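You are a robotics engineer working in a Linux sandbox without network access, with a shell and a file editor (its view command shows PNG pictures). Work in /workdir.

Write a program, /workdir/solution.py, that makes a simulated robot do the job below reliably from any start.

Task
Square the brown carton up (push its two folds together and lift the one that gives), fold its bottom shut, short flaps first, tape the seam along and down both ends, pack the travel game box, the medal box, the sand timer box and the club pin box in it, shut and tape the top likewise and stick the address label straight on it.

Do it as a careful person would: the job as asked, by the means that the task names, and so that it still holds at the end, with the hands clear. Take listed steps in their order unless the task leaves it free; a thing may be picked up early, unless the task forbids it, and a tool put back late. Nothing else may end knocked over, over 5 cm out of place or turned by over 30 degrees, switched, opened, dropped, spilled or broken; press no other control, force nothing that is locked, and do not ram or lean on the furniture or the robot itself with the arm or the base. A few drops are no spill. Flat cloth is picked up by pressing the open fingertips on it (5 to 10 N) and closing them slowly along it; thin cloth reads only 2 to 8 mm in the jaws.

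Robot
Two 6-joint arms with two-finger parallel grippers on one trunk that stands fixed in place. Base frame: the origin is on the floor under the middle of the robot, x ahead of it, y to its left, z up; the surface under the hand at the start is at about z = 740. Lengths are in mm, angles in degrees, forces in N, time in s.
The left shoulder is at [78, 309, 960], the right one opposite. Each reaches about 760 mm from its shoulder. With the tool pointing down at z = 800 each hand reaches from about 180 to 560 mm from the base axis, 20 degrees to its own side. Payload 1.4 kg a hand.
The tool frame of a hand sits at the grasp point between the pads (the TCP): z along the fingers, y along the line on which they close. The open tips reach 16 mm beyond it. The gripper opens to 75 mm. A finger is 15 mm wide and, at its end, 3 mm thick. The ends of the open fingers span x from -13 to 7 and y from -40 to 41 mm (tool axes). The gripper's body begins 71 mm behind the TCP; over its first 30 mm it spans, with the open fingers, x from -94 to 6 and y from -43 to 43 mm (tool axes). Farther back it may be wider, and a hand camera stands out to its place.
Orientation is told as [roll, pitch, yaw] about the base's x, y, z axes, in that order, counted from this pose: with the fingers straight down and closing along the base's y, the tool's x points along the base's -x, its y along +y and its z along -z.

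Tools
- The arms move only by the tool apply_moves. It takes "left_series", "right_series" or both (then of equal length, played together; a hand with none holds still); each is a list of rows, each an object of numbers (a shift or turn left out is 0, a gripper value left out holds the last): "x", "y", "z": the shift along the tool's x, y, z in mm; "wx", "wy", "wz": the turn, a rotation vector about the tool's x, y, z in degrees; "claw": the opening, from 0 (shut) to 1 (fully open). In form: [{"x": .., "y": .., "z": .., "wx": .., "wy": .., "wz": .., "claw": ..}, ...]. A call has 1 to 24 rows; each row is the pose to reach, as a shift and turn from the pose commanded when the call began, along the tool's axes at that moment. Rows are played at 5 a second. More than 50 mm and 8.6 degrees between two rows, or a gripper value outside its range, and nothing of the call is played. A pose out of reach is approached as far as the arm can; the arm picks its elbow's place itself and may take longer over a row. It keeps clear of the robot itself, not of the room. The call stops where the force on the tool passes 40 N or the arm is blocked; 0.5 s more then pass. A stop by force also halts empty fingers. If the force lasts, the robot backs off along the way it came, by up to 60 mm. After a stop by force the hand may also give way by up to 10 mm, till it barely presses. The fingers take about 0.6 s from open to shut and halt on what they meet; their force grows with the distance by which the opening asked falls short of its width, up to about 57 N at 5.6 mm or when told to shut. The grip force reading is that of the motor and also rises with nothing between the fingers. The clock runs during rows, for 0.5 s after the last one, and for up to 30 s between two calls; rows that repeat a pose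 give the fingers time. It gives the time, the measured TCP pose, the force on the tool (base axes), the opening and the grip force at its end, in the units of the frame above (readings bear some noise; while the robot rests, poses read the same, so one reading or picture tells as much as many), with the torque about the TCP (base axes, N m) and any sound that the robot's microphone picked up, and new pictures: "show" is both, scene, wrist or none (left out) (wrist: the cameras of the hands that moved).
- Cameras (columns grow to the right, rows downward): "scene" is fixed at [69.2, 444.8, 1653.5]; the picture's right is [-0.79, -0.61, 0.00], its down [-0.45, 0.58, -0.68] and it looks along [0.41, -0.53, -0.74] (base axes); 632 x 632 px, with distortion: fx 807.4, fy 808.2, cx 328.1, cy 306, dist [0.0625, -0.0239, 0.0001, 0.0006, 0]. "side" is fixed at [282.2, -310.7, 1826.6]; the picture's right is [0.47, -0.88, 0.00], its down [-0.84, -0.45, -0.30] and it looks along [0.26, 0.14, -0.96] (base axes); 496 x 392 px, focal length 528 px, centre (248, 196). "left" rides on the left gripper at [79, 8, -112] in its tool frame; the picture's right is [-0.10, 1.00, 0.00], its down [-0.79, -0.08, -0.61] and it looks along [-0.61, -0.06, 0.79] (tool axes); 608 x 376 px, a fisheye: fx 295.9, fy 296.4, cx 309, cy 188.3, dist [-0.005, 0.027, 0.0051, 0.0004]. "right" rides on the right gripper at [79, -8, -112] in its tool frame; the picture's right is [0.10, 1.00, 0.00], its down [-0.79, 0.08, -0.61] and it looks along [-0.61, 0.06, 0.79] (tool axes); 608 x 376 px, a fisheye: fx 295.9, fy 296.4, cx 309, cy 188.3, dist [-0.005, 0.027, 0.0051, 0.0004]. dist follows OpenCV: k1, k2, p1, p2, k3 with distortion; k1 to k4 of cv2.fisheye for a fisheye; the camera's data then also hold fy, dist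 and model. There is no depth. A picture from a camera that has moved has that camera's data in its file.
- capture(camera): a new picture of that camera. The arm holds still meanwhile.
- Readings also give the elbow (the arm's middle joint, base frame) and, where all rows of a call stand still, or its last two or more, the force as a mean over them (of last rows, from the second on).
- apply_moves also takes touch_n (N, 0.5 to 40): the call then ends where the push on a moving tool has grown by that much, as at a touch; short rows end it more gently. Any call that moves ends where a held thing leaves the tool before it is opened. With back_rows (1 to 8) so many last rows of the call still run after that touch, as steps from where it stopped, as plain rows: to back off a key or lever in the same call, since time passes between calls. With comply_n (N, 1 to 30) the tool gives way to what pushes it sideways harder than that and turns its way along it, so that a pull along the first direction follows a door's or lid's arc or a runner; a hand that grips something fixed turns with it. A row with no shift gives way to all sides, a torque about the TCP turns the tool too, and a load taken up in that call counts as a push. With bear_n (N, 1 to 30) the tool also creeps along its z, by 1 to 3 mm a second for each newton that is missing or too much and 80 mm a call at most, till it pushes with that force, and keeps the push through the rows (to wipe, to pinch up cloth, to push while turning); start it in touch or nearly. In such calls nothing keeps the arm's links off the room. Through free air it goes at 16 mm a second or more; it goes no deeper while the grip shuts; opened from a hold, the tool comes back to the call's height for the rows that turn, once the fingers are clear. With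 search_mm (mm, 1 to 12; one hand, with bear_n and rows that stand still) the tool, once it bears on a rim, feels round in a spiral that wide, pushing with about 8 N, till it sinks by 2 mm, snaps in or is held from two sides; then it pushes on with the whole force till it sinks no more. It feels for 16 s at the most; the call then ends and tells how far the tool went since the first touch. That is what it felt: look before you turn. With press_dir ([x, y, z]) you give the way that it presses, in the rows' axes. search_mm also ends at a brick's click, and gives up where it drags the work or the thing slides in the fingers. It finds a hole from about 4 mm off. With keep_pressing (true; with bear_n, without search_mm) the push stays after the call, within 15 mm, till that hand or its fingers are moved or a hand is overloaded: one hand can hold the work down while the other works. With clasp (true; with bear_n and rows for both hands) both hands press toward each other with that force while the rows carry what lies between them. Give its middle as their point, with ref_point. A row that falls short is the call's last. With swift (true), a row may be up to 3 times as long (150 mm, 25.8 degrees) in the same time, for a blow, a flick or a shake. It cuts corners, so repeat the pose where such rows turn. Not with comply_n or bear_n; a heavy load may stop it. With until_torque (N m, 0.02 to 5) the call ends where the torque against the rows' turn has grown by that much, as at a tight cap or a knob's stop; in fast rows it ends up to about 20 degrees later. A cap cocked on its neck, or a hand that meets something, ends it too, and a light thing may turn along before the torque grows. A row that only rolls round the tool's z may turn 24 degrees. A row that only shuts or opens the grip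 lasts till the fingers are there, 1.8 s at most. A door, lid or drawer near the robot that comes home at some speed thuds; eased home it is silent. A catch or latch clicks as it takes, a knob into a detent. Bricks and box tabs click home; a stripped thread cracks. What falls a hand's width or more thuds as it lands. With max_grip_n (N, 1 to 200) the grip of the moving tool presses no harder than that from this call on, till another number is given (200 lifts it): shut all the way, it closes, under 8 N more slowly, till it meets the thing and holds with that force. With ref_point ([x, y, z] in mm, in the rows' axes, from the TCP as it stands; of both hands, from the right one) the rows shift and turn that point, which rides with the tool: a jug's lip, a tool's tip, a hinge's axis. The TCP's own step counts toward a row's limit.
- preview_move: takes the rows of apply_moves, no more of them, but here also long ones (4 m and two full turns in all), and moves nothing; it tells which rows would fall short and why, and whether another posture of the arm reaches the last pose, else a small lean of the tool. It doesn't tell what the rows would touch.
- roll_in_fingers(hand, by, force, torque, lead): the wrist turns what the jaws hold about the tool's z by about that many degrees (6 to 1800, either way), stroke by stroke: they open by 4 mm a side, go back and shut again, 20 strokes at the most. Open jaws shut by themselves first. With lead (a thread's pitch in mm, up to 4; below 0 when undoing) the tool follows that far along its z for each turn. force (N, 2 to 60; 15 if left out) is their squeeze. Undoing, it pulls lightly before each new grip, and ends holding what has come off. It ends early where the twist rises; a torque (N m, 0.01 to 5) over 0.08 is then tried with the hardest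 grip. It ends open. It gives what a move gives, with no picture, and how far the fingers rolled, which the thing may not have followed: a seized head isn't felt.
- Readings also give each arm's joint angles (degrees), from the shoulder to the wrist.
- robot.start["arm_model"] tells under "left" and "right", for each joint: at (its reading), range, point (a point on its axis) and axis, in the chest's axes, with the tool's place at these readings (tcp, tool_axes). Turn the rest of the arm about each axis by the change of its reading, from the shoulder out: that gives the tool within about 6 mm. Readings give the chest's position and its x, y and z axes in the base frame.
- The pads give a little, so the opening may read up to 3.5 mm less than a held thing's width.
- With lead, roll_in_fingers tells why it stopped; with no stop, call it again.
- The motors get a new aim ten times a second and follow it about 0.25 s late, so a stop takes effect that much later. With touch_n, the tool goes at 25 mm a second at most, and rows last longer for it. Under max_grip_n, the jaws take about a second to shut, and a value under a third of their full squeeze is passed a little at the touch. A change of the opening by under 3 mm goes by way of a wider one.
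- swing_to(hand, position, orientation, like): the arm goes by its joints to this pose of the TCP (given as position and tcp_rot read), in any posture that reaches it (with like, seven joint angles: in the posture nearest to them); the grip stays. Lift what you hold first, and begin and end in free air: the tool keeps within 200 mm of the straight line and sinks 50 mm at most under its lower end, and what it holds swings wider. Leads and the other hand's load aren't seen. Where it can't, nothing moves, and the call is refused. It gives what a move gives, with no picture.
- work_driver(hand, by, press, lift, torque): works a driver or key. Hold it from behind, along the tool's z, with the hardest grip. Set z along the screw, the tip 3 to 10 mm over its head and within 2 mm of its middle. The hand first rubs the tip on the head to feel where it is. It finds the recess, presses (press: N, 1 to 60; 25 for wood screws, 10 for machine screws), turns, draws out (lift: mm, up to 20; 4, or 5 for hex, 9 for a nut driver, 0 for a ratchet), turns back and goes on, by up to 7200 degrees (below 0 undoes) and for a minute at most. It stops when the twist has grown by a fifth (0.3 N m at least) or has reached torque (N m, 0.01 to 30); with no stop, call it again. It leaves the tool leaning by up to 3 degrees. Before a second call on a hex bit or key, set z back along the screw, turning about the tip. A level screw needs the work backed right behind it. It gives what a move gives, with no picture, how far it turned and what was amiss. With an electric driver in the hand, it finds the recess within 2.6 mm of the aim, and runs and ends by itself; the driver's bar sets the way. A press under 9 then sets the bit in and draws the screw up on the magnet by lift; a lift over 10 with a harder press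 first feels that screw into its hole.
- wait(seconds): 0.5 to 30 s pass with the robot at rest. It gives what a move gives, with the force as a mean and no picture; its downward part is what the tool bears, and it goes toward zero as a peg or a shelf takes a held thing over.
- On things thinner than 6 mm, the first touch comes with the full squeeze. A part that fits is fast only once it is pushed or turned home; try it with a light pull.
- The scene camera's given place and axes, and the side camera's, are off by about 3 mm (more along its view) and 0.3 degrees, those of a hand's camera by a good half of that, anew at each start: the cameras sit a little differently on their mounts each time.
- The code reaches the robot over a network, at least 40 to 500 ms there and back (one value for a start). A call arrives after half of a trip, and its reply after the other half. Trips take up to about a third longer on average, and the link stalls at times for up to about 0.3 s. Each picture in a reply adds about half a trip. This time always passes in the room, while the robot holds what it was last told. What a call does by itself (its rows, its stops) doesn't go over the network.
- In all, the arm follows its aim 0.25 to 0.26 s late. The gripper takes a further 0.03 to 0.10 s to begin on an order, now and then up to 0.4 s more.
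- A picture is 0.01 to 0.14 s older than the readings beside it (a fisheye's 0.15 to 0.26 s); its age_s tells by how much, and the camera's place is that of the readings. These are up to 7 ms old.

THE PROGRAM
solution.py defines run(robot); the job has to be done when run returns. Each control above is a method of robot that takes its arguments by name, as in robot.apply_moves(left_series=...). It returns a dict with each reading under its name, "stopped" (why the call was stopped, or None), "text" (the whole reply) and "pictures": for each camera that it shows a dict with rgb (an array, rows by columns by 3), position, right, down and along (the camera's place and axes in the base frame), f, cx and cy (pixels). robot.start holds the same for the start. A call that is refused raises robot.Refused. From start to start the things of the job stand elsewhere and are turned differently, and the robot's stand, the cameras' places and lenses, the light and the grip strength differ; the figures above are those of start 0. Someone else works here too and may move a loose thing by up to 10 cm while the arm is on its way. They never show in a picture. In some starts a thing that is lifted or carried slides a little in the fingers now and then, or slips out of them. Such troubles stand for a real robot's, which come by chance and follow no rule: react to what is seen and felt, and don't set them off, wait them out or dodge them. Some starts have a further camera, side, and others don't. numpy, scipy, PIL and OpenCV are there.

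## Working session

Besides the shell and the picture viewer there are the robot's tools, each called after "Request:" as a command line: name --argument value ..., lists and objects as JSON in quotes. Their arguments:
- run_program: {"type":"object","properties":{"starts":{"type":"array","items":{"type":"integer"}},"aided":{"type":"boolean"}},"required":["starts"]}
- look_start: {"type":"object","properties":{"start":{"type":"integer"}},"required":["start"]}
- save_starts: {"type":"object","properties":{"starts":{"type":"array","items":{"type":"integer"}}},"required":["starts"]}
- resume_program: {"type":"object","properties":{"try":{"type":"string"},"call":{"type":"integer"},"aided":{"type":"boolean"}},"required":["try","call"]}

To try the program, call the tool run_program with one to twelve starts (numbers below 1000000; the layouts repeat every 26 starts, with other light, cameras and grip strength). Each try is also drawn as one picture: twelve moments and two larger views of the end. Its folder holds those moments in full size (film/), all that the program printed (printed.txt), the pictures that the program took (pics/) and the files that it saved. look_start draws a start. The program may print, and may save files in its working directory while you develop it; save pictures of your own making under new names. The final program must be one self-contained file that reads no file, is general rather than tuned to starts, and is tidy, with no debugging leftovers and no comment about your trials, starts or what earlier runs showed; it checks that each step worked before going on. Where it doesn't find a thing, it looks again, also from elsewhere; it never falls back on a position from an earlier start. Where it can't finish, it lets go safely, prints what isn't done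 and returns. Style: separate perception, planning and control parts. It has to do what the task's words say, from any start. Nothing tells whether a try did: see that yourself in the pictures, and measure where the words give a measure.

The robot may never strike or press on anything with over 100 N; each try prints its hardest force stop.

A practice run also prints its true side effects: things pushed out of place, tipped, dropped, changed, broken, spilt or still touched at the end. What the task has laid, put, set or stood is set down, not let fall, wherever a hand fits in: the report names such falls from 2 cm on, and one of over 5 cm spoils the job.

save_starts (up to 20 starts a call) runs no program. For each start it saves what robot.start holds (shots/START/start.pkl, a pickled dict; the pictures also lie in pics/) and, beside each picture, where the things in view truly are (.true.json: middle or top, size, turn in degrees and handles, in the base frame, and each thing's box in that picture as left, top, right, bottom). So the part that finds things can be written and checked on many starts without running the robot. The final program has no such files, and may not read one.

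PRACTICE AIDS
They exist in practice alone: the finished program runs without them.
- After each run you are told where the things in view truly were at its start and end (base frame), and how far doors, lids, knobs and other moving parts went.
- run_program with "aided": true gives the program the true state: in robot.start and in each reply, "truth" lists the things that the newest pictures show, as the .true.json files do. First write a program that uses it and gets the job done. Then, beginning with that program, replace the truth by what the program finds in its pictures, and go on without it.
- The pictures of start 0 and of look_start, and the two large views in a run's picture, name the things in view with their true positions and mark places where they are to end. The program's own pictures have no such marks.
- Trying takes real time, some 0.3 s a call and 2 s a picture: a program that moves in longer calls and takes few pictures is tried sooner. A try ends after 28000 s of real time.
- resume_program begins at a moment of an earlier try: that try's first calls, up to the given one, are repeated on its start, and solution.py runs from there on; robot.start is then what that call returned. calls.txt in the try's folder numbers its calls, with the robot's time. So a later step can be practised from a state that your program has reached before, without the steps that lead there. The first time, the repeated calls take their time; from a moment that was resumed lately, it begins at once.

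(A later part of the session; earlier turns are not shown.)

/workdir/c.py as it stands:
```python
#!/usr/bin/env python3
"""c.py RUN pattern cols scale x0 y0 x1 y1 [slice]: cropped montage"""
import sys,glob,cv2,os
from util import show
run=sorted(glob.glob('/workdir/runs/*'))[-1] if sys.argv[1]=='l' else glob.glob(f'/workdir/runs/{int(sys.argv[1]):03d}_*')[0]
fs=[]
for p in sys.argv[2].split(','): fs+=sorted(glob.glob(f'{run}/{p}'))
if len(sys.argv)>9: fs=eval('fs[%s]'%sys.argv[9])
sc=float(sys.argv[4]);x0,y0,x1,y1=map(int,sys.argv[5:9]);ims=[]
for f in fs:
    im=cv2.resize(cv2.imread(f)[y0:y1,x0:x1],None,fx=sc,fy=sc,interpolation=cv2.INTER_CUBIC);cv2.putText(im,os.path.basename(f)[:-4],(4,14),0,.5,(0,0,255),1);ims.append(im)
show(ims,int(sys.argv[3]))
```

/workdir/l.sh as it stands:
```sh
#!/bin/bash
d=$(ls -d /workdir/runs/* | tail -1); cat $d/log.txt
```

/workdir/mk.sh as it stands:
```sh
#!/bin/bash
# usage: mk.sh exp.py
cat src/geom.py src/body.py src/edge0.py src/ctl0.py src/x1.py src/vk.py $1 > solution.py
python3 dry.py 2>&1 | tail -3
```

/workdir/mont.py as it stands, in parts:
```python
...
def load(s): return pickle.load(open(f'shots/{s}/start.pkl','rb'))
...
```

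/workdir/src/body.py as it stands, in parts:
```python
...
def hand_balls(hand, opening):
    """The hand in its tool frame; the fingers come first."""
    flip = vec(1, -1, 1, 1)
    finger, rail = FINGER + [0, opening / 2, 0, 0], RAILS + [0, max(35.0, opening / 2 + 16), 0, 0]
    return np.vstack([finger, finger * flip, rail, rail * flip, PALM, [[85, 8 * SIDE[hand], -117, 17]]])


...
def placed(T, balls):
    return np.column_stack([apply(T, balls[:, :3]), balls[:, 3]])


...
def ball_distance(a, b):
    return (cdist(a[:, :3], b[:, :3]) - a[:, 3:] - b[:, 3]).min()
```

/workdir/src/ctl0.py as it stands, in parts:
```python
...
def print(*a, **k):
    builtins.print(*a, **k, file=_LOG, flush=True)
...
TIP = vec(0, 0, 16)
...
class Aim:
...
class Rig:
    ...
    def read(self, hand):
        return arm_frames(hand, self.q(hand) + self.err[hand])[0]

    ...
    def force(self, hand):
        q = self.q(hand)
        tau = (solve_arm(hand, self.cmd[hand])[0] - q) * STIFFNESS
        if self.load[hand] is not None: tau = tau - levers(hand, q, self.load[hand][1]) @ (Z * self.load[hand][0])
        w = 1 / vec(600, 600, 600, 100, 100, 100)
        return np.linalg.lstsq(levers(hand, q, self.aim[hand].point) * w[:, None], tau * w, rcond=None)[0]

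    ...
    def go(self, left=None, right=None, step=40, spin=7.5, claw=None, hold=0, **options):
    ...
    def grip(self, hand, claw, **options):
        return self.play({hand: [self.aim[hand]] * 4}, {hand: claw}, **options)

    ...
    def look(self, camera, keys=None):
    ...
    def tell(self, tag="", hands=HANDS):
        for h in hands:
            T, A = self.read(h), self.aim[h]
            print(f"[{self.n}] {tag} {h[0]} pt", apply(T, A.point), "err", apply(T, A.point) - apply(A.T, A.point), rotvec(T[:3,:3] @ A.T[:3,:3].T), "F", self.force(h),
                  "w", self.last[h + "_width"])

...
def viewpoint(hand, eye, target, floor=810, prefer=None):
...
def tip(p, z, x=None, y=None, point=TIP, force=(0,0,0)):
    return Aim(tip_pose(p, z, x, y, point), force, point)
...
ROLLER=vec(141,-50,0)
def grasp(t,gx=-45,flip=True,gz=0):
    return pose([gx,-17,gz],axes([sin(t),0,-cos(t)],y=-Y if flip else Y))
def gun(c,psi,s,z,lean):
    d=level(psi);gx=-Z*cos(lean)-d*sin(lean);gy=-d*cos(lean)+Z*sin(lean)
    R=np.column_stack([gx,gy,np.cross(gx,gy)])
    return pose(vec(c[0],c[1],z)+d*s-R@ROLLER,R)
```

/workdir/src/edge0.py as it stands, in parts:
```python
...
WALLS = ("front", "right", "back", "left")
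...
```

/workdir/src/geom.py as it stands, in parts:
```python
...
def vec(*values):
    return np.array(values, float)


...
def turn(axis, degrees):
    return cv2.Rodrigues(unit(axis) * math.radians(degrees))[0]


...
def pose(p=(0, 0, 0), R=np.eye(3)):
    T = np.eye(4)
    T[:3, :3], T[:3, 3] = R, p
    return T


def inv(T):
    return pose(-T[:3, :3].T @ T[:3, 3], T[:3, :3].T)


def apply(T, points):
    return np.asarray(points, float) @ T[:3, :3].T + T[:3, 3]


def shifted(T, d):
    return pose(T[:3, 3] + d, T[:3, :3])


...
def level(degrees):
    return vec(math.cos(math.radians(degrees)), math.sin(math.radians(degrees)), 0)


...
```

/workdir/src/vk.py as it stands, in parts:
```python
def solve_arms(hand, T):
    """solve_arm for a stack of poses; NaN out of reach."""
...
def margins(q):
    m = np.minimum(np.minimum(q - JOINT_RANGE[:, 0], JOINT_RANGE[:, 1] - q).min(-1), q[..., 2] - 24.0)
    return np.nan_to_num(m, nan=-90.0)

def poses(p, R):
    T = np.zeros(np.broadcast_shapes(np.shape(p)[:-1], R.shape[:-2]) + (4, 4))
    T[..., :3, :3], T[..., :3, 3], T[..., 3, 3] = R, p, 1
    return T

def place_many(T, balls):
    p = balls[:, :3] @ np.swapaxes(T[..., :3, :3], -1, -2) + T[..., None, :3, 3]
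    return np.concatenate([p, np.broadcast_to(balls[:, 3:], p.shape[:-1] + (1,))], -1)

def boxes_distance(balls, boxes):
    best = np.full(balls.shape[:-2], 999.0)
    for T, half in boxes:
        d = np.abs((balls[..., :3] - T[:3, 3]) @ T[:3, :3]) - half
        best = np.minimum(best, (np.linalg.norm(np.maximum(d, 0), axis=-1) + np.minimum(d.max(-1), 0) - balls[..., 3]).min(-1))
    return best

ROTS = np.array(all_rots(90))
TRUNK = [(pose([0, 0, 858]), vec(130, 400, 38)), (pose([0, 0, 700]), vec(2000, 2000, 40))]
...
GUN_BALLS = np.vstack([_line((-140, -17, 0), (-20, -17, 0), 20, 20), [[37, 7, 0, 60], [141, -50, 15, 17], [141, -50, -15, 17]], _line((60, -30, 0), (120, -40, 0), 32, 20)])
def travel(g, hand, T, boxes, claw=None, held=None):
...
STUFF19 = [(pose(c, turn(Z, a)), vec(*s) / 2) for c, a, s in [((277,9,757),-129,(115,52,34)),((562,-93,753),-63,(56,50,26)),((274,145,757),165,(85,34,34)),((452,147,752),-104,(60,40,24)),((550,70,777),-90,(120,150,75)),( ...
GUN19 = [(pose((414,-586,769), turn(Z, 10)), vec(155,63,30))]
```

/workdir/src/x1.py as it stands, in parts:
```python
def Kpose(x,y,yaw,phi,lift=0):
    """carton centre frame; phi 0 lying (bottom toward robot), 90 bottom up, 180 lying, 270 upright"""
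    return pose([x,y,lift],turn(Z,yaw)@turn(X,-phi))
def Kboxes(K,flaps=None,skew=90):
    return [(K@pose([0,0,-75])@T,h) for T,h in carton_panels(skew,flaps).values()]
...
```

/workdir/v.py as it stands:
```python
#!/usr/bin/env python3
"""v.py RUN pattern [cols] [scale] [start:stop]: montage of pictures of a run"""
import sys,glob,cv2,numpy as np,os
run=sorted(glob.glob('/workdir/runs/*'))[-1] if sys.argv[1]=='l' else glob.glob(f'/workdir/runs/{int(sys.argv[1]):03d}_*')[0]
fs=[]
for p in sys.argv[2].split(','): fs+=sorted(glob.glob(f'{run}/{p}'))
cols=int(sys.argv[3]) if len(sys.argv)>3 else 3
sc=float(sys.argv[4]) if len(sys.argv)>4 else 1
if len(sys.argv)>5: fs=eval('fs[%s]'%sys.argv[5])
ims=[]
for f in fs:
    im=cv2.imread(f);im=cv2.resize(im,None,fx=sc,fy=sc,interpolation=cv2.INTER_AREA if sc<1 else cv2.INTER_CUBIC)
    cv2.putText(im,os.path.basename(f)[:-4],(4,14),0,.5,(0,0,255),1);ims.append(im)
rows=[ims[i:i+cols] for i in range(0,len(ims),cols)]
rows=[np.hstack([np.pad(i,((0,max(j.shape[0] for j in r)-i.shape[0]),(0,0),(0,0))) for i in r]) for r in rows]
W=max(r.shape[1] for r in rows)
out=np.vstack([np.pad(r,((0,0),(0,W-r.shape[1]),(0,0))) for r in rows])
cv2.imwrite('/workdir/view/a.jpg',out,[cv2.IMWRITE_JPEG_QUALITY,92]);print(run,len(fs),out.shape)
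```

View /workdir/view/a.jpg

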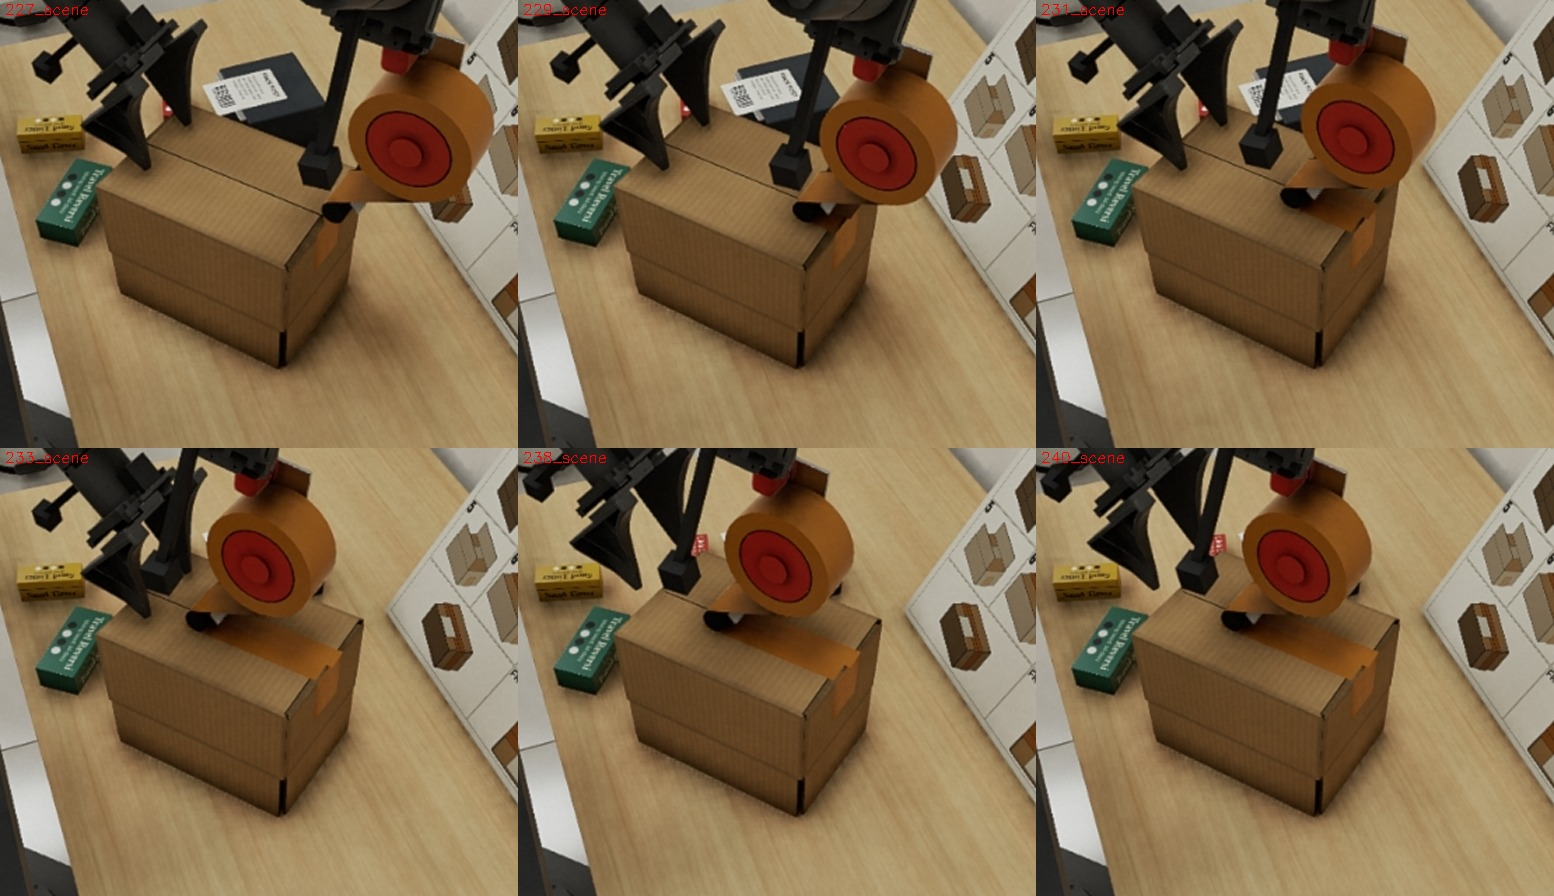

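```bash
cd /workdir
cat > /tmp/a.py <<'EOF'
import sys; sys.path.insert(0,'/workdir')
from util import *
C0=(420,-172); PSI=129.5; TOP=920.5
H=grasp(30,-55,gz=-3); P=apply(inv(H),ROLLER); D=level(PSI); N=np.cross(D,Z)
K=Kpose(420,-172,-50,90,866)
BX=Kboxes(K,{(w,-1):90 for w in WALLS})+STUFF19+TRUNK
def rb(s,z,l):
    T=gun(C0,PSI,s,z,l)@H
    return np.vstack([placed(T,hand_balls("right",22)[::2]),solve_arms("right",T)[1],placed(T@inv(H),GUN_BALLS)])
O=np.vstack([rb(*a) for a in [(90,933,0),(110,933,20),(130,940,45),(126,890,45),(126,845,45),(135,845,15)]])
print("trunk",boxes_distance(O[None],TRUNK[:1]))
Hb=hand_balls("left",0); Hb=Hb[Hb[:,2]<-10][::2]
for s,n in [(0,50),(-40,50),(40,55),(-40,20),(-70,0),(70,60)]:
    p=vec(*C0,TOP)+D*s+N*n
    T=poses(p-ROTS@TIP,ROTS); q,A=solve_arms("left",T); m=margins(q); k=m>6
    T,A,m=T[k],A[k],m[k]
    B=np.concatenate([place_many(T,Hb),A],1)
    c=boxes_distance(B,BX); k=c>3; T,B,m=T[k],B[k],m[k]
    o=np.array([ball_distance(b,O) for b in B])
    for i in np.argsort(-np.minimum(o,3*m))[:2]: print(s,n,f"m {m[i]:.0f} o {o[i]:.0f}",T[i,:3,2].round(2).tolist(),T[i,:3,0].round(2).tolist())
EOF
python3 /tmp/a.py
```

```text
trunk [22.]
0 50 m 27 o 36 [-0.16, -0.93, -0.34] [-0.76, 0.34, -0.56]
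0 50 m 21 o 36 [-0.17, -0.97, -0.17] [-0.68, 0.24, -0.69]
-40 50 m 22 o 52 [-0.17, -0.97, -0.17] [-0.68, 0.24, -0.69]
-40 50 m 13 o 31 [-0.16, -0.93, -0.34] [-0.4, 0.38, -0.84]
40 55 m 18 o 36 [-0.17, -0.97, -0.17] [-0.96, 0.2, -0.2]
40 55 m 18 o 35 [-0.17, -0.97, -0.17] [-0.97, 0.19, -0.12]
-40 20 m 23 o 5 [-0.16, -0.93, -0.34] [-0.4, 0.38, -0.84]
-40 20 m 15 o -25 [0.13, -0.75, -0.64] [-0.58, 0.47, -0.67]
-70 0 m 28 o -34 [0.38, -0.66, -0.64] [-0.92, -0.28, -0.27]
-70 0 m 30 o -34 [0.15, -0.85, -0.5] [-0.98, -0.2, 0.04]
70 60 m 13 o 33 [-0.17, -0.98, -0.0] [-0.98, 0.17, 0.0]
70 60 m 13 o 33 [-0.17, -0.98, -0.0] [-0.98, 0.17, 0.0]
```

```bash
cd /workdir; cat > exp/e25.py <<'EOF'
C0=(420,-172); PSI=129.5; TOP=920.5
H=grasp(30,-55,gz=-3); P=apply(inv(H),ROLLER); D=level(PSI); N=np.cross(D,Z)
def roll_at(s,z,lean,f=(0,0)):
    return Aim(gun(C0,PSI,s,z,lean)@H,D*f[0]+Z*f[1],P)
def tapes(g): print([t for t in g.seen.get("truth",[]) if "tape" in t["name"] and "gun" not in t["name"]])
def run(robot):
    g = Rig(robot, state=(35,192))
    KEY=["bottom flap"]
    g.load["right"]=(4.2,apply(inv(H),[20,0,0]))
    K=Kpose(420,-172,-50,90,866)
    BX=Kboxes(K,{(w,-1):90 for w in WALLS})+STUFF19
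    L=lambda z,f=0,n=52: tip(vec(*C0,z)+D*0+N*n,[-0.16,-0.93,-0.34],x=[-0.76,0.34,-0.56],point=vec(4,0,17),force=-Z*f)
    travel(g,"left",L(945,0,130).T,BX+[(pose([420,-172,1050]),vec(70,70,130))],0)
    g.go(right=[roll_at(100,TOP+12.5,5,(1,-6))],step=6,hold=1); g.tell("top"); g.look("scene",KEY)
    g.go(left=[L(940),L(TOP),L(TOP,9)],step=8,hold=1); g.tell("hold")
    g.go(right=[roll_at(100,TOP+12.5,45,(0,-4)),roll_at(102,TOP+12.5,45,(0,0)),roll_at(110,TOP+16,45),roll_at(132,TOP+12,45),roll_at(132,TOP-15,45)],step=6,spin=4,hold=1); g.tell("corner"); g.look("scene",KEY)
    g.go(right=[roll_at(126,TOP-15,45),roll_at(126,TOP-15,45,(-3,0))],step=6,hold=1); g.tell("wall"); g.look("scene",KEY)
    g.go(right=[roll_at(126,TOP-70,45,(-3,-1))],step=6,hold=1); g.tell("down"); g.look("scene",KEY)
    for lean in (35,25,15):
        B=vec(131,-27,0); G=gun(C0,PSI,126,TOP-70,lean); over=max(0,113.5-(apply(G,B)-vec(*C0,0))@D)
        g.go(right=[roll_at(126+over,TOP-70,lean,(-3,0))],step=6,spin=3,hold=1); g.tell(f"lean {lean}"); g.look("scene",KEY)
    g.go(right=[roll_at(170,TOP-75,15,(0,0))],step=6,hold=1); g.tell("off"); g.look("scene",KEY); g.look("side"); g.look("right")
EOF
./mk.sh exp/e25.py
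```

```text
    path = route(hand, solve_arm(hand, g.aim[hand].T)[0], solve_arm(hand, T)[0], shape, boxes + TRUNK, others)
                                                          ~~~~~~~~~~~~~~~~~~^^^
TypeError: 'NoneType' object is not subscriptable
```

Request:
resume_program --try "035_start19" --call 192 --aided false

```text
start 19: the program crashed; ended at 456 s after 0 calls; force stops 0; side effects: prize gun is still touched; picture: runs/036_start19/film.png
truly, at the start (base frame, mm): brown carton middle [385.0, -185.0, 742.0], turned -90.0 degrees; travel game box middle [277.0, 9.0, 757.0], turned -129.0 degrees; brown carton inside top [340.0, -185.0, 818.0], turned -90.0 degrees; medal box middle [562.0, -93.0, 753.0], turned -63.0 degrees; sand timer box middle [274.0, 145.0, 757.0], turned 165.0 degrees; club pin box middle [452.0, 147.0, 752.0], turned -104.0 degrees; address label middle [526.0, 70.0, 815.0], turned -90.0 degrees; brown carton left bottom flap middle [300.0, -150.0, 748.0], turned to 0.0 degrees (shut 90.0, open 0.0); brown carton front bottom flap middle [296.0, -185.0, 742.0], turned to 0.0 degrees (shut 90.0, open 0.0); brown carton left wall middle [385.0, -150.0, 748.0], turned to 2.0 degrees (shut 90.0, open 0.0); label feeder middle [561.0, 70.0, 777.0], turned -90.0 degrees; brown carton left top flap middle [470.0, -150.0, 748.0], turned to 0.0 degrees (shut 90.0, open 0.0); brown carton back bottom flap middle [296.0, -335.0, 751.0], turned to 0.0 degrees (shut 90.0, open 0.0); brown carton front top flap middle [474.0, -185.0, 742.0], turned to 0.0 degrees (shut 90.0, open 0.0); brown carton back wall middle [385.0, -335.0, 751.0], turned to 178.0 degrees (shut 90.0, open 0.0); brown carton right bottom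 flap middle [300.0, -370.0, 744.0], turned to -0.0 degrees (shut 90.0, open 0.0)
truly, at the end (base frame, mm): brown carton middle [360.0, -222.0, 866.0], turned -50.0 degrees; travel game box middle [277.0, 9.0, 757.0], turned -129.0 degrees; brown carton inside top [419.0, -173.0, 911.0], turned -50.0 degrees; medal box middle [562.0, -93.0, 753.0], turned -63.0 degrees; sand timer box middle [274.0, 145.0, 757.0], turned 165.0 degrees; club pin box middle [452.0, 147.0, 752.0], turned -104.0 degrees; address label middle [526.0, 70.0, 815.0], turned -90.0 degrees; brown carton left bottom flap middle [373.0, -119.0, 913.0], turned to 90.1 degrees (shut 90.0, open 0.0); red tape gun middle [448.0, -201.0, 1066.0], turned 138.0 degrees; brown carton left wall middle [350.0, -89.0, 866.0], turned to 87.4 degrees (shut 90.0, open 0.0); brown carton front bottom flap middle [390.0, -197.0, 917.0], turned to 90.3 degrees (shut 90.0, open 0.0); brown carton back bottom flap middle [453.0, -153.0, 917.0], turned to 90.3 degrees (shut 90.0, open 0.0); brown carton back wall middle [483.0, -129.0, 866.0], turned to 92.6 degrees (shut 90.0, open 0.0); brown carton left top flap middle [350.0, -89.0, 782.0], turned to -0.0 degrees (shut 90.0, open 0.0); brown carton right bottom flap middle [470.0, -231.0, 909.0], turned to 95.7 degrees (shut 90.0, open 0.0); brown carton front top flap middle [361.0, -221.0, 778.0], turned to 1.1 degrees (shut 90.0, open 0.0)
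truly, parts that move: brown carton left bottom flap turns from 90 (shut) to 0 (open) degrees: 0 at the start, 0 to 90.1 on the way, 90.1 at the end; brown carton front bottom flap turns from 90 (shut) to 0 (open) degrees: 0 at the start, 0 to 90.3 on the way, 90.3 at the end; brown carton left wall turns from 90 (shut) to 0 (open) degrees: 2 at the start, 2 to 87.4 on the way, 87.4 at the end; brown carton left top flap turns from 90 (shut) to 0 (open) degrees: 0 at the start, 0 to 0 on the way, -0 at the end; brown carton back bottom flap turns from 90 (shut) to 0 (open) degrees: 0 at the start, 0 to 90.3 on the way, 90.3 at the end; brown carton front top flap turns from 90 (shut) to 0 (open) degrees: 0 at the start, 0 to 1.1 on the way, 1.1 at the end; brown carton back wall turns from 90 (shut) to 0 (open) degrees: 178 at the start, 92.6 to 178 on the way, 92.6 at the end; brown carton right bottom flap turns from 90 (shut) to 0 (open) degrees: -0 at the start, -0 to 95.7 on the way, 95.7 at the end
Traceback (most recent call last):
  File "solution.py", line 764, in run
    travel(g,"left",L(945,0,130).T,BX+[(pose([420,-172,1050]),vec(70,70,130))],0)
    ~~~~~~^^^^^^^^^^^^^^^^^^^^^^^^^^^^^^^^^^^^^^^^^^^^^^^^^^^^^^^^^^^^^^^^^^^^^^^
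  File "solution.py", line 741, in travel
    path = route(hand, solve_arm(hand, g.aim[hand].T)[0], solve_arm(hand, T)[0], shape, boxes + TRUNK, others)
                                                          ~~~~~~~~~~~~~~~~~~^^^
TypeError: 'NoneType' object is not subscriptable
```

```bash
cd /workdir; ./l.sh ; ./c.py l 'pics/*scene.png' 4 1.1 30 60 430 400
```

```text
(no output)
```

View /workdir/view/a.jpg

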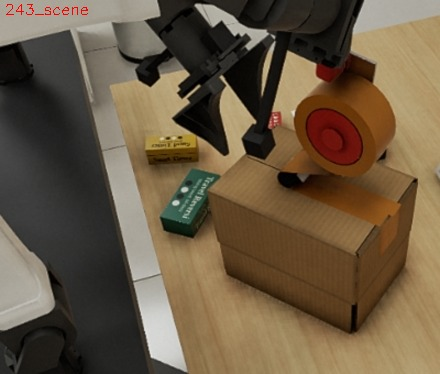

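```bash
cd /workdir; sed -i 's/L(945,0,130).T,BX+\[(pose(\[420,-172,1050\]),vec(70,70,130))\]/shifted(L(945).T,[10,70,0]),BX+[(pose([430,-185,1050]),vec(50,50,130))]/' exp/e25.py; ./mk.sh exp/e25.py
```

```text
dry ok
```

Request:
resume_program --try "035_start19" --call 192 --aided true

```text
start 19: the program ran to its end; ended at 498 s after 21 calls; force stops 0; side effects: prize carton back bottom is still touched; prize gun is still touched; picture: runs/037_start19/film.png
truly, at the start (base frame, mm): brown carton middle [385.0, -185.0, 742.0], turned -90.0 degrees; travel game box middle [277.0, 9.0, 757.0], turned -129.0 degrees; brown carton inside top [340.0, -185.0, 818.0], turned -90.0 degrees; medal box middle [562.0, -93.0, 753.0], turned -63.0 degrees; sand timer box middle [274.0, 145.0, 757.0], turned 165.0 degrees; club pin box middle [452.0, 147.0, 752.0], turned -104.0 degrees; address label middle [526.0, 70.0, 815.0], turned -90.0 degrees; brown carton left bottom flap middle [300.0, -150.0, 748.0], turned to 0.0 degrees (shut 90.0, open 0.0); brown carton front bottom flap middle [296.0, -185.0, 742.0], turned to 0.0 degrees (shut 90.0, open 0.0); brown carton left wall middle [385.0, -150.0, 748.0], turned to 2.0 degrees (shut 90.0, open 0.0); label feeder middle [561.0, 70.0, 777.0], turned -90.0 degrees; brown carton left top flap middle [470.0, -150.0, 748.0], turned to 0.0 degrees (shut 90.0, open 0.0); brown carton back bottom flap middle [296.0, -335.0, 751.0], turned to 0.0 degrees (shut 90.0, open 0.0); brown carton front top flap middle [474.0, -185.0, 742.0], turned to 0.0 degrees (shut 90.0, open 0.0); brown carton back wall middle [385.0, -335.0, 751.0], turned to 178.0 degrees (shut 90.0, open 0.0); brown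 carton right bottom flap middle [300.0, -370.0, 744.0], turned to -0.0 degrees (shut 90.0, open 0.0)
truly, at the end (base frame, mm): brown carton middle [359.0, -223.0, 866.0], turned -50.0 degrees; travel game box middle [277.0, 9.0, 757.0], turned -129.0 degrees; brown carton inside top [418.0, -174.0, 911.0], turned -50.0 degrees; medal box middle [562.0, -93.0, 753.0], turned -63.0 degrees; sand timer box middle [274.0, 145.0, 757.0], turned 165.0 degrees; club pin box middle [452.0, 147.0, 752.0], turned -104.0 degrees; address label middle [526.0, 70.0, 815.0], turned -90.0 degrees; brown carton back bottom flap middle [452.0, -154.0, 917.0], turned to 90.3 degrees (shut 90.0, open 0.0); brown carton back wall middle [482.0, -130.0, 866.0], turned to 92.5 degrees (shut 90.0, open 0.0); red tape gun middle [330.0, -45.0, 999.0], turned -47.0 degrees; brown carton left bottom flap middle [372.0, -121.0, 913.0], turned to 90.0 degrees (shut 90.0, open 0.0); brown carton right bottom flap middle [469.0, -232.0, 909.0], turned to 95.6 degrees (shut 90.0, open 0.0); brown carton front bottom flap middle [389.0, -199.0, 917.0], turned to 90.2 degrees (shut 90.0, open 0.0); brown carton left wall middle [349.0, -90.0, 866.0], turned to 87.5 degrees (shut 90.0, open 0.0); brown carton right wall middle [492.0, -263.0, 866.0], turned to 87.5 degrees (shut 90.0, open 0.0); brown carton back top flap middle [482.0, -130.0, 778.0], turned to -0.0 degrees (shut 90.0, open 0.0)
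truly, parts that move: brown carton left bottom flap turns from 90 (shut) to 0 (open) degrees: 0 at the start, 0 to 90.1 on the way, 90 at the end; brown carton front bottom flap turns from 90 (shut) to 0 (open) degrees: 0 at the start, 0 to 90.3 on the way, 90.2 at the end; brown carton left wall turns from 90 (shut) to 0 (open) degrees: 2 at the start, 2 to 87.5 on the way, 87.5 at the end; brown carton left top flap turns from 90 (shut) to 0 (open) degrees: 0 at the start, 0 to 0 on the way, -0 at the end; brown carton back bottom flap turns from 90 (shut) to 0 (open) degrees: 0 at the start, 0 to 90.3 on the way, 90.3 at the end; brown carton front top flap turns from 90 (shut) to 0 (open) degrees: 0 at the start, 0 to 1.1 on the way, 1.1 at the end; brown carton back wall turns from 90 (shut) to 0 (open) degrees: 178 at the start, 92.5 to 178 on the way, 92.5 at the end; brown carton right bottom flap turns from 90 (shut) to 0 (open) degrees: -0 at the start, -0 to 95.7 on the way, 95.6 at the end
```

```bash
cd /workdir; ./l.sh ; ./c.py l 'pics/*scene.png' 4 1.1 30 60 430 400
```

```text
travel left 3 11
  TEXT ['heard: rip, rip, rip']
[194] top l pt [473.4 -70.4 949.1] err [ 0.1 -1.1  1.5] [ 0.1 -0.3  0.3] F [-0.4  0.7 -0.1] w 0.0
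[194] top r pt [350.8 -89.6 931.8] err [-5.6  5.2 -1.2] [0.7 1.  0.9] F [-0.3  0.4 -5.8] w 21.8
  [195] T: c@[360, -222, 866] yaw -50 tilt 90 z[816, 917]; back bottom=90.3; front bottom=90.2; left bottom=90.1; right bottom=95.6
[196] hold l pt [ 461.2 -137.4  914.6] err [ 1.   1.5 -5.9] [0.6 0.2 0.5] F [-0.1 -0.  -8.4] w 0.0
[196] hold r pt [350.  -89.5 931.4] err [-6.4  5.3 -1.6] [0.6 1.2 0.9] F [-0.3  0.4 -5.8] w 21.8
  TEXT ['heard: snap, rip, snap']
[198] corner l pt [ 460.1 -137.9  914. ] err [ 0.   1.  -6.5] [0.7 0.2 0.4] F [-0.   0.2 -8.3] w 0.0
[198] corner r pt [337.5 -69.9 907. ] err [1.4 0.3 1.5] [0.4 0.  0. ] F [-0.2 -0.2  0. ] w 21.8
  [199] T: c@[360, -222, 866] yaw -50 tilt 90 z[816, 917]; back bottom=90.3; front bottom=90.3; left bottom=90.0; right bottom=95.6
[200] wall l pt [ 460.3 -138.1  914.2] err [ 0.2  0.9 -6.3] [0.6 0.2 0.4] F [-0.1  0.3 -8.3] w 0.0
[200] wall r pt [341.5 -76.7 906. ] err [ 1.6 -1.9  0.5] [-0.4 -0.3 -0.2] F [ 0.6 -2.3  0.5] w 21.8
  [201] T: c@[360, -222, 866] yaw -50 tilt 90 z[816, 917]; back bottom=90.3; front bottom=90.3; left bottom=90.0; right bottom=95.6
[202] down l pt [ 460.4 -138.1  915.1] err [ 0.3  0.8 -5.4] [0.6 0.1 0.4] F [-0.1  0.2 -8.4] w 0.0
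[202] down r pt [339.3 -76.4 851.1] err [-0.5 -1.6  0.6] [-0.2  0.2 -0.1] F [ 3.  -2.1 -1.6] w 21.8
  [203] T: c@[360, -222, 866] yaw -50 tilt 90 z[816, 917]; back bottom=90.3; front bottom=90.3; left bottom=90.0; right bottom=95.6
[204] lean 35 l pt [ 460.4 -138.1  915.1] err [ 0.3  0.8 -5.4] [0.6 0.1 0.4] F [-0.1  0.2 -8.4] w 0.0
[204] lean 35 r pt [343.  -68.8 857.2] err [3.5 5.5 6.7] [ 0.4 -1.1  0.1] F [ 2.2 -2.4 -1.7] w 21.8
  [205] T: c@[360, -222, 866] yaw -50 tilt 90 z[816, 917]; back bottom=90.3; front bottom=90.2; left bottom=90.0; right bottom=95.6
[206] lean 25 l pt [ 460.4 -138.1  915.1] err [ 0.3  0.8 -5.4] [0.6 0.1 0.4] F [-0.1  0.2 -8.4] w 0.0
[206] lean 25 r pt [347.3 -56.1 866.4] err [10.1 15.5 15.9] [ 2.4 -2.3  0.2] F [ 2.2 -2.5 -2.9] w 21.8
  [207] T: c@[360, -222, 866] yaw -50 tilt 90 z[816, 917]; back bottom=90.3; front bottom=90.2; left bottom=90.0; right bottom=95.6
[208] lean 15 l pt [ 460.1 -137.9  914.6] err [ 0.   1.  -5.9] [0.6 0.2 0.4] F [-0.1  0.2 -8.3] w 0.0
[208] lean 15 r pt [354.9 -47.6 876.4] err [19.6 21.7 25.9] [ 3.6 -3.9  0.4] F [ 2.1 -2.2 -3.7] w 21.8
  [209] T: c@[360, -222, 866] yaw -50 tilt 90 z[816, 917]; back bottom=90.3; front bottom=90.2; left bottom=90.0; right bottom=95.6
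[210] off l pt [ 460.1 -137.9  914.6] err [ 0.   1.  -5.9] [0.6 0.2 0.4] F [-0.1  0.2 -8.3] w 0.0
[210] off r pt [317.6 -33.2 851.3] err [5.7 7.6 5.8] [ 1.4 -0.8 -0. ] F [-0.4 -0.6 -0.2] w 21.8
  [211] T: c@[359, -223, 866] yaw -50 tilt 90 z[816, 917]; back bottom=90.3; front bottom=90.2; left bottom=90.0; right bottom=95.6
```

View /workdir/view/a.jpg

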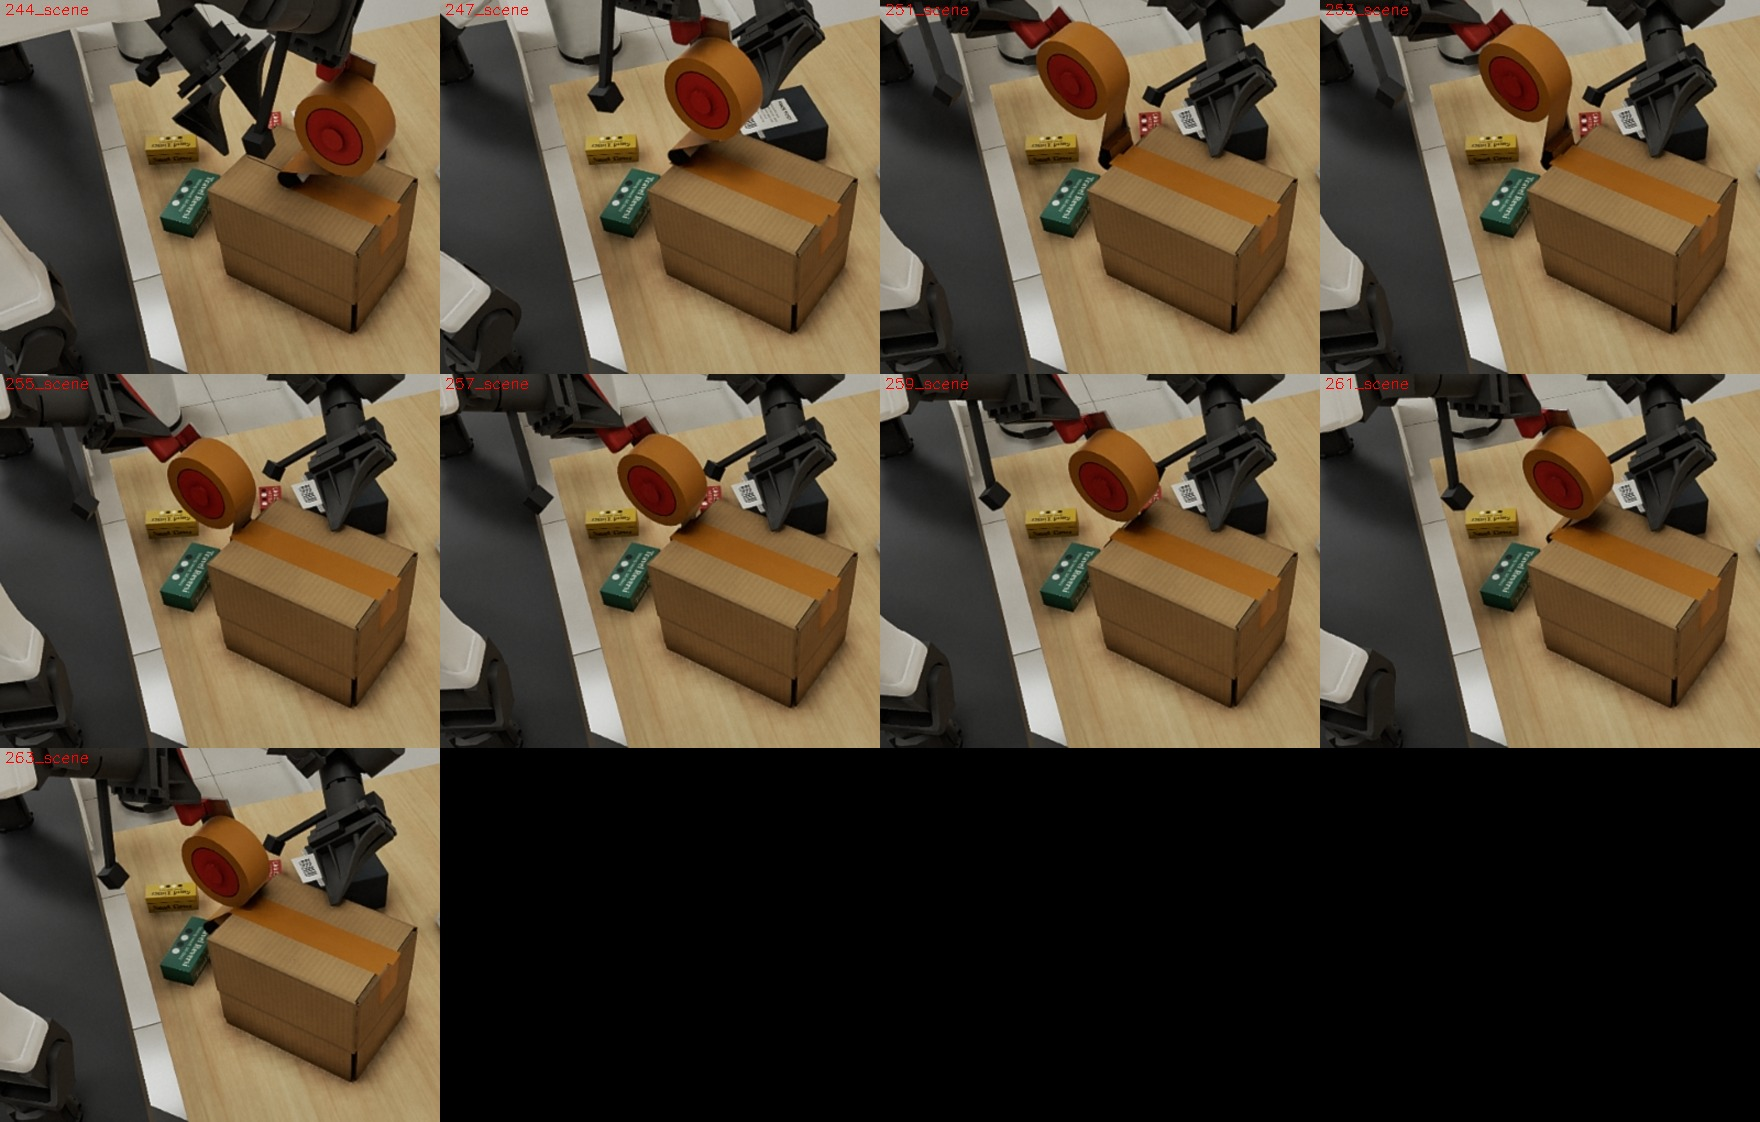

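```bash
cd /workdir; python3 - <<'EOF'
s=open('exp/e25.py').read()
s=s[:s.index('def run')]+'''def run(robot):
    g = Rig(robot, state=(37,196))
    g.load["right"]=(4.2,apply(inv(H),[20,0,0]))
    def at(s,z,lean,f=(0,0)):
        g.go(right=roll_at(s,TOP+z,lean,f),step=6,spin=4)
        G=g.read("right")@inv(H); p=apply(G,ROLLER)-vec(*C0,TOP); F=g.force("right")
        print(g.n,(s,z,lean),"->",vec(p@D,p@N,p[2]),f"lean {math.degrees(math.atan2(-G[:3,0]@D,-G[2,0])):.0f}",vec(F@D,F[2]))
    for lean in range(10,46,5): at(96,12.5,lean,(0,-5))
    at(102,12.5,45); at(110,16,45); at(120,16,45); at(132,12,45); at(132,5,45); at(132,-5,45); at(132,-15,45)
    at(126,-15,45,(-3,0)); at(126,-15,45,(-5,0)); at(126,-30,45,(-5,0))
    g.look("scene")
'''
open('exp/e26.py','w').write(s)
EOF
./mk.sh exp/e26.py; ./v.py 37 'pics/*right.png,pics/*side.png' 2 1.3 -2:
```

```text
dry ok
/workdir/runs/037_start19 2 (510, 1435, 3)
```

Request:
resume_program --try "037_start19" --call 196

```text
start 19: the program ran to its end; ended at 495 s after 19 calls; force stops 0; side effects: prize carton back bottom is still touched; prize gun is still touched; picture: runs/038_start19/film.png
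truly, at the start (base frame, mm): brown carton middle [385.0, -185.0, 742.0], turned -90.0 degrees; travel game box middle [277.0, 9.0, 757.0], turned -129.0 degrees; brown carton inside top [340.0, -185.0, 818.0], turned -90.0 degrees; medal box middle [562.0, -93.0, 753.0], turned -63.0 degrees; sand timer box middle [274.0, 145.0, 757.0], turned 165.0 degrees; club pin box middle [452.0, 147.0, 752.0], turned -104.0 degrees; address label middle [526.0, 70.0, 815.0], turned -90.0 degrees; brown carton left bottom flap middle [300.0, -150.0, 748.0], turned to 0.0 degrees (shut 90.0, open 0.0); brown carton front bottom flap middle [296.0, -185.0, 742.0], turned to 0.0 degrees (shut 90.0, open 0.0); brown carton left wall middle [385.0, -150.0, 748.0], turned to 2.0 degrees (shut 90.0, open 0.0); label feeder middle [561.0, 70.0, 777.0], turned -90.0 degrees; brown carton left top flap middle [470.0, -150.0, 748.0], turned to 0.0 degrees (shut 90.0, open 0.0); brown carton back bottom flap middle [296.0, -335.0, 751.0], turned to 0.0 degrees (shut 90.0, open 0.0); brown carton front top flap middle [474.0, -185.0, 742.0], turned to 0.0 degrees (shut 90.0, open 0.0); brown carton back wall middle [385.0, -335.0, 751.0], turned to 178.0 degrees (shut 90.0, open 0.0); brown carton right bottom flap middle [300.0, -370.0, 744.0], turned to -0.0 degrees (shut 90.0, open 0.0)
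truly, at the end (base frame, mm): brown carton middle [365.0, -227.0, 866.0], turned -48.0 degrees; travel game box middle [277.0, 9.0, 757.0], turned -129.0 degrees; brown carton inside top [422.0, -176.0, 911.0], turned -48.0 degrees; medal box middle [562.0, -93.0, 753.0], turned -63.0 degrees; sand timer box middle [274.0, 145.0, 757.0], turned 165.0 degrees; club pin box middle [452.0, 147.0, 752.0], turned -104.0 degrees; address label middle [526.0, 70.0, 815.0], turned -90.0 degrees; brown carton back bottom flap middle [455.0, -155.0, 917.0], turned to 90.3 degrees (shut 90.0, open 0.0); brown carton back wall middle [484.0, -130.0, 866.0], turned to 92.6 degrees (shut 90.0, open 0.0); red tape gun middle [307.0, -24.0, 1029.0], turned -51.0 degrees; brown carton left bottom flap middle [374.0, -125.0, 913.0], turned to 90.0 degrees (shut 90.0, open 0.0); brown carton front bottom flap middle [393.0, -202.0, 917.0], turned to 90.2 degrees (shut 90.0, open 0.0); brown carton right bottom flap middle [474.0, -233.0, 909.0], turned to 95.6 degrees (shut 90.0, open 0.0); brown carton left wall middle [350.0, -95.0, 866.0], turned to 87.4 degrees (shut 90.0, open 0.0); brown carton back top flap middle [483.0, -130.0, 778.0], turned to 0.7 degrees (shut 90.0, open 0.0); brown carton right wall middle [498.0, -262.0, 866.0], turned to 87.4 degrees (shut 90.0, open 0.0)
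truly, parts that move: brown carton left bottom flap turns from 90 (shut) to 0 (open) degrees: 0 at the start, 0 to 90.1 on the way, 90 at the end; brown carton front bottom flap turns from 90 (shut) to 0 (open) degrees: 0 at the start, 0 to 90.3 on the way, 90.2 at the end; brown carton left wall turns from 90 (shut) to 0 (open) degrees: 2 at the start, 2 to 87.4 on the way, 87.4 at the end; brown carton left top flap turns from 90 (shut) to 0 (open) degrees: 0 at the start, 0 to 0 on the way, -0 at the end; brown carton back bottom flap turns from 90 (shut) to 0 (open) degrees: 0 at the start, 0 to 90.3 on the way, 90.3 at the end; brown carton front top flap turns from 90 (shut) to 0 (open) degrees: 0 at the start, 0 to 1.1 on the way, 1.1 at the end; brown carton back wall turns from 90 (shut) to 0 (open) degrees: 178 at the start, 92.6 to 178 on the way, 92.6 at the end; brown carton right bottom flap turns from 90 (shut) to 0 (open) degrees: -0 at the start, -0 to 95.7 on the way, 95.6 at the end
```

```bash
cd /workdir; ./l.sh
```

```text
197 (96, 12.5, 10) -> [106.4  -0.5  11.5] lean 8 [-0.7 -5.1]
198 (96, 12.5, 15) -> [107.4  -1.3  10.7] lean 13 [-0.9 -5.4]
199 (96, 12.5, 20) -> [106.6   0.1  10.6] lean 18 [-0.8 -5.3]
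200 (96, 12.5, 25) -> [106.8  -0.3   9.9] lean 23 [-1.2 -5.6]
201 (96, 12.5, 30) -> [106.4   1.   10.1] lean 28 [-1.2 -5.6]
202 (96, 12.5, 35) -> [104.6   1.4   9.5] lean 33 [-1.  -5.2]
203 (96, 12.5, 40) -> [102.9   1.3   8.7] lean 38 [-0.8 -4.7]
204 (96, 12.5, 45) -> [102.3   1.9   7.9] lean 43 [-0.4 -4.3]
205 (102, 12.5, 45) -> [99.6 -0.9 11.6] lean 45 [0.6 0.9]
206 (110, 16, 45) -> [108.4   0.7  15.4] lean 45 [0.8 1.1]
207 (120, 16, 45) -> [119.1   0.1  14.8] lean 45 [0.4 0.8]
208 (132, 12, 45) -> [131.6   0.3  11.3] lean 45 [0.1 0.5]
209 (132, 5, 45) -> [131.3   0.2   6.8] lean 45 [-0.5 -0.4]
210 (132, -5, 45) -> [132.    0.8  -3.1] lean 45 [-0.7 -0.5]
211 (132, -15, 45) -> [132.3   1.1 -12.7] lean 45 [-0.8 -0.6]
212 (126, -15, 45) -> [123.7  -0.2 -12.9] lean 46 [-2.8 -0.3]
  TEXT ['heard: rip']
213 (126, -15, 45) -> [117.3  -4.1 -11.9] lean 46 [-4.4 -0. ]
  TEXT ['heard: rip']
214 (126, -30, 45) -> [117.6  -3.7 -24. ] lean 46 [-5.3 -1.2]
```

```bash
cd /workdir; python3 - <<'EOF'
s=open('exp/e25.py').read()
s=s[:s.index('def run')]+'''def run(robot):
    g = Rig(robot, state=(38,211))
    g.load["right"]=(4.2,apply(inv(H),[20,0,0]))
    K=Kpose(420,-172,-50,90,866)
    A=g.aim["left"]; g.go(left=Aim(A.T,-15*Z,A.point),step=8)
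    def at(s,z,lean,f=(0,0)):
        g.go(right=roll_at(s,TOP+z,lean,f),step=6,spin=4)
        G=g.read("right")@inv(H); p=apply(G,ROLLER)-vec(*C0,TOP); F=g.force("right")
        print(g.n,(s,z,lean),"->",vec(p@D,p@N,p[2]),f"lean {math.degrees(math.atan2(-G[:3,0]@D,-G[2,0])):.0f}",vec(F@D,F[2]))
    at(126,-15,50); at(126,-15,50,(-4,0)); at(126,-15,50,(-5.5,0))
    for z in (-30,-45,-60): at(126,z,50,(-5.5,-1))
    g.look("scene",["flap"])
    for lean in (45,40,35,30,25,20,15,10): at(126+max(0,37-lean)*0.35,-60,lean,(-5.5,0))
    g.look("scene",["flap"])
    at(140,-60,10); at(175,-60,15); at(175,60,15)
    g.go(left=[Aim(A.T),shifted(A.T,Z*25),shifted(A.T,vec(-20,120,40))],step=15)
    BX=Kboxes(K,{(w,-1):90 for w in WALLS})+STUFF19
    G=pose([414,-586,769],turn(Z,10))
    travel(g,"right",shifted(G@H,80*Z),BX,held=placed(inv(H),GUN_BALLS))
    g.go(right=shifted(G@H,3*Z),step=10,hold=1); g.load["right"]=None; g.go(right=G@H); g.grip("right",0.7); g.go(right=shifted(G@H,90*Z),step=20)
    g.look("scene",["gun"])
    travel(g,"left",viewpoint("left",vec(*C0,930)+D*260,vec(*C0,890)+D*113)[1],BX); g.look("left")
    travel(g,"right",viewpoint("right",vec(*C0,990)-D*200-N*100,vec(*C0,900)-D*113)[1],BX+GUN19); g.look("right")
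'''
open('exp/e27.py','w').write(s)
EOF
./mk.sh exp/e27.py
```

```text
dry ok
```

Request:
resume_program --try "038_start19" --call 211 --aided true

```text
start 19: the program ran to its end; ended at 563 s after 34 calls; force stops 0; side effects: prize carton left is still touched; prize carton right bottom is still touched; picture: runs/039_start19/film.png
truly, at the start (base frame, mm): brown carton middle [385.0, -185.0, 742.0], turned -90.0 degrees; travel game box middle [277.0, 9.0, 757.0], turned -129.0 degrees; brown carton inside top [340.0, -185.0, 818.0], turned -90.0 degrees; medal box middle [562.0, -93.0, 753.0], turned -63.0 degrees; sand timer box middle [274.0, 145.0, 757.0], turned 165.0 degrees; club pin box middle [452.0, 147.0, 752.0], turned -104.0 degrees; address label middle [526.0, 70.0, 815.0], turned -90.0 degrees; brown carton left bottom flap middle [300.0, -150.0, 748.0], turned to 0.0 degrees (shut 90.0, open 0.0); brown carton front bottom flap middle [296.0, -185.0, 742.0], turned to 0.0 degrees (shut 90.0, open 0.0); brown carton left wall middle [385.0, -150.0, 748.0], turned to 2.0 degrees (shut 90.0, open 0.0); label feeder middle [561.0, 70.0, 777.0], turned -90.0 degrees; brown carton left top flap middle [470.0, -150.0, 748.0], turned to 0.0 degrees (shut 90.0, open 0.0); brown carton back bottom flap middle [296.0, -335.0, 751.0], turned to 0.0 degrees (shut 90.0, open 0.0); brown carton front top flap middle [474.0, -185.0, 742.0], turned to 0.0 degrees (shut 90.0, open 0.0); brown carton back wall middle [385.0, -335.0, 751.0], turned to 178.0 degrees (shut 90.0, open 0.0); brown carton right bottom flap middle [300.0, -370.0, 744.0], turned to -0.0 degrees (shut 90.0, open 0.0)
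truly, at the end (base frame, mm): brown carton middle [362.0, -222.0, 866.0], turned -50.0 degrees; travel game box middle [277.0, 9.0, 757.0], turned -129.0 degrees; brown carton inside top [422.0, -173.0, 911.0], turned -50.0 degrees; medal box middle [562.0, -93.0, 753.0], turned -63.0 degrees; sand timer box middle [274.0, 145.0, 757.0], turned 165.0 degrees; club pin box middle [452.0, 147.0, 752.0], turned -104.0 degrees; address label middle [526.0, 70.0, 815.0], turned -90.0 degrees; brown carton left wall middle [353.0, -89.0, 866.0], turned to 87.5 degrees (shut 90.0, open 0.0); brown carton left bottom flap middle [376.0, -120.0, 913.0], turned to 89.9 degrees (shut 90.0, open 0.0); brown carton right bottom flap middle [472.0, -231.0, 909.0], turned to 95.6 degrees (shut 90.0, open 0.0); brown carton right wall middle [495.0, -262.0, 866.0], turned to 87.5 degrees (shut 90.0, open 0.0); brown carton left top flap middle [353.0, -89.0, 782.0], turned to -0.0 degrees (shut 90.0, open 0.0); brown carton front bottom flap middle [392.0, -198.0, 917.0], turned to 90.1 degrees (shut 90.0, open 0.0); brown carton back bottom flap middle [455.0, -153.0, 917.0], turned to 90.2 degrees (shut 90.0, open 0.0); brown carton back wall middle [485.0, -129.0, 866.0], turned to 92.5 degrees (shut 90.0, open 0.0); brown carton right top flap middle [495.0, -262.0, 782.0], turned to -0.0 degrees (shut 90.0, open 0.0)
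truly, parts that move: brown carton left bottom flap turns from 90 (shut) to 0 (open) degrees: 0 at the start, 0 to 90.1 on the way, 89.9 at the end; brown carton front bottom flap turns from 90 (shut) to 0 (open) degrees: 0 at the start, 0 to 90.3 on the way, 90.1 at the end; brown carton left wall turns from 90 (shut) to 0 (open) degrees: 2 at the start, 2 to 87.5 on the way, 87.5 at the end; brown carton left top flap turns from 90 (shut) to 0 (open) degrees: 0 at the start, 0 to 0 on the way, -0 at the end; brown carton back bottom flap turns from 90 (shut) to 0 (open) degrees: 0 at the start, 0 to 90.3 on the way, 90.2 at the end; brown carton front top flap turns from 90 (shut) to 0 (open) degrees: 0 at the start, 0 to 1.5 on the way, 1.4 at the end; brown carton back wall turns from 90 (shut) to 0 (open) degrees: 178 at the start, 92.5 to 178 on the way, 92.5 at the end; brown carton right bottom flap turns from 90 (shut) to 0 (open) degrees: -0 at the start, -0 to 95.7 on the way, 95.6 at the end
```

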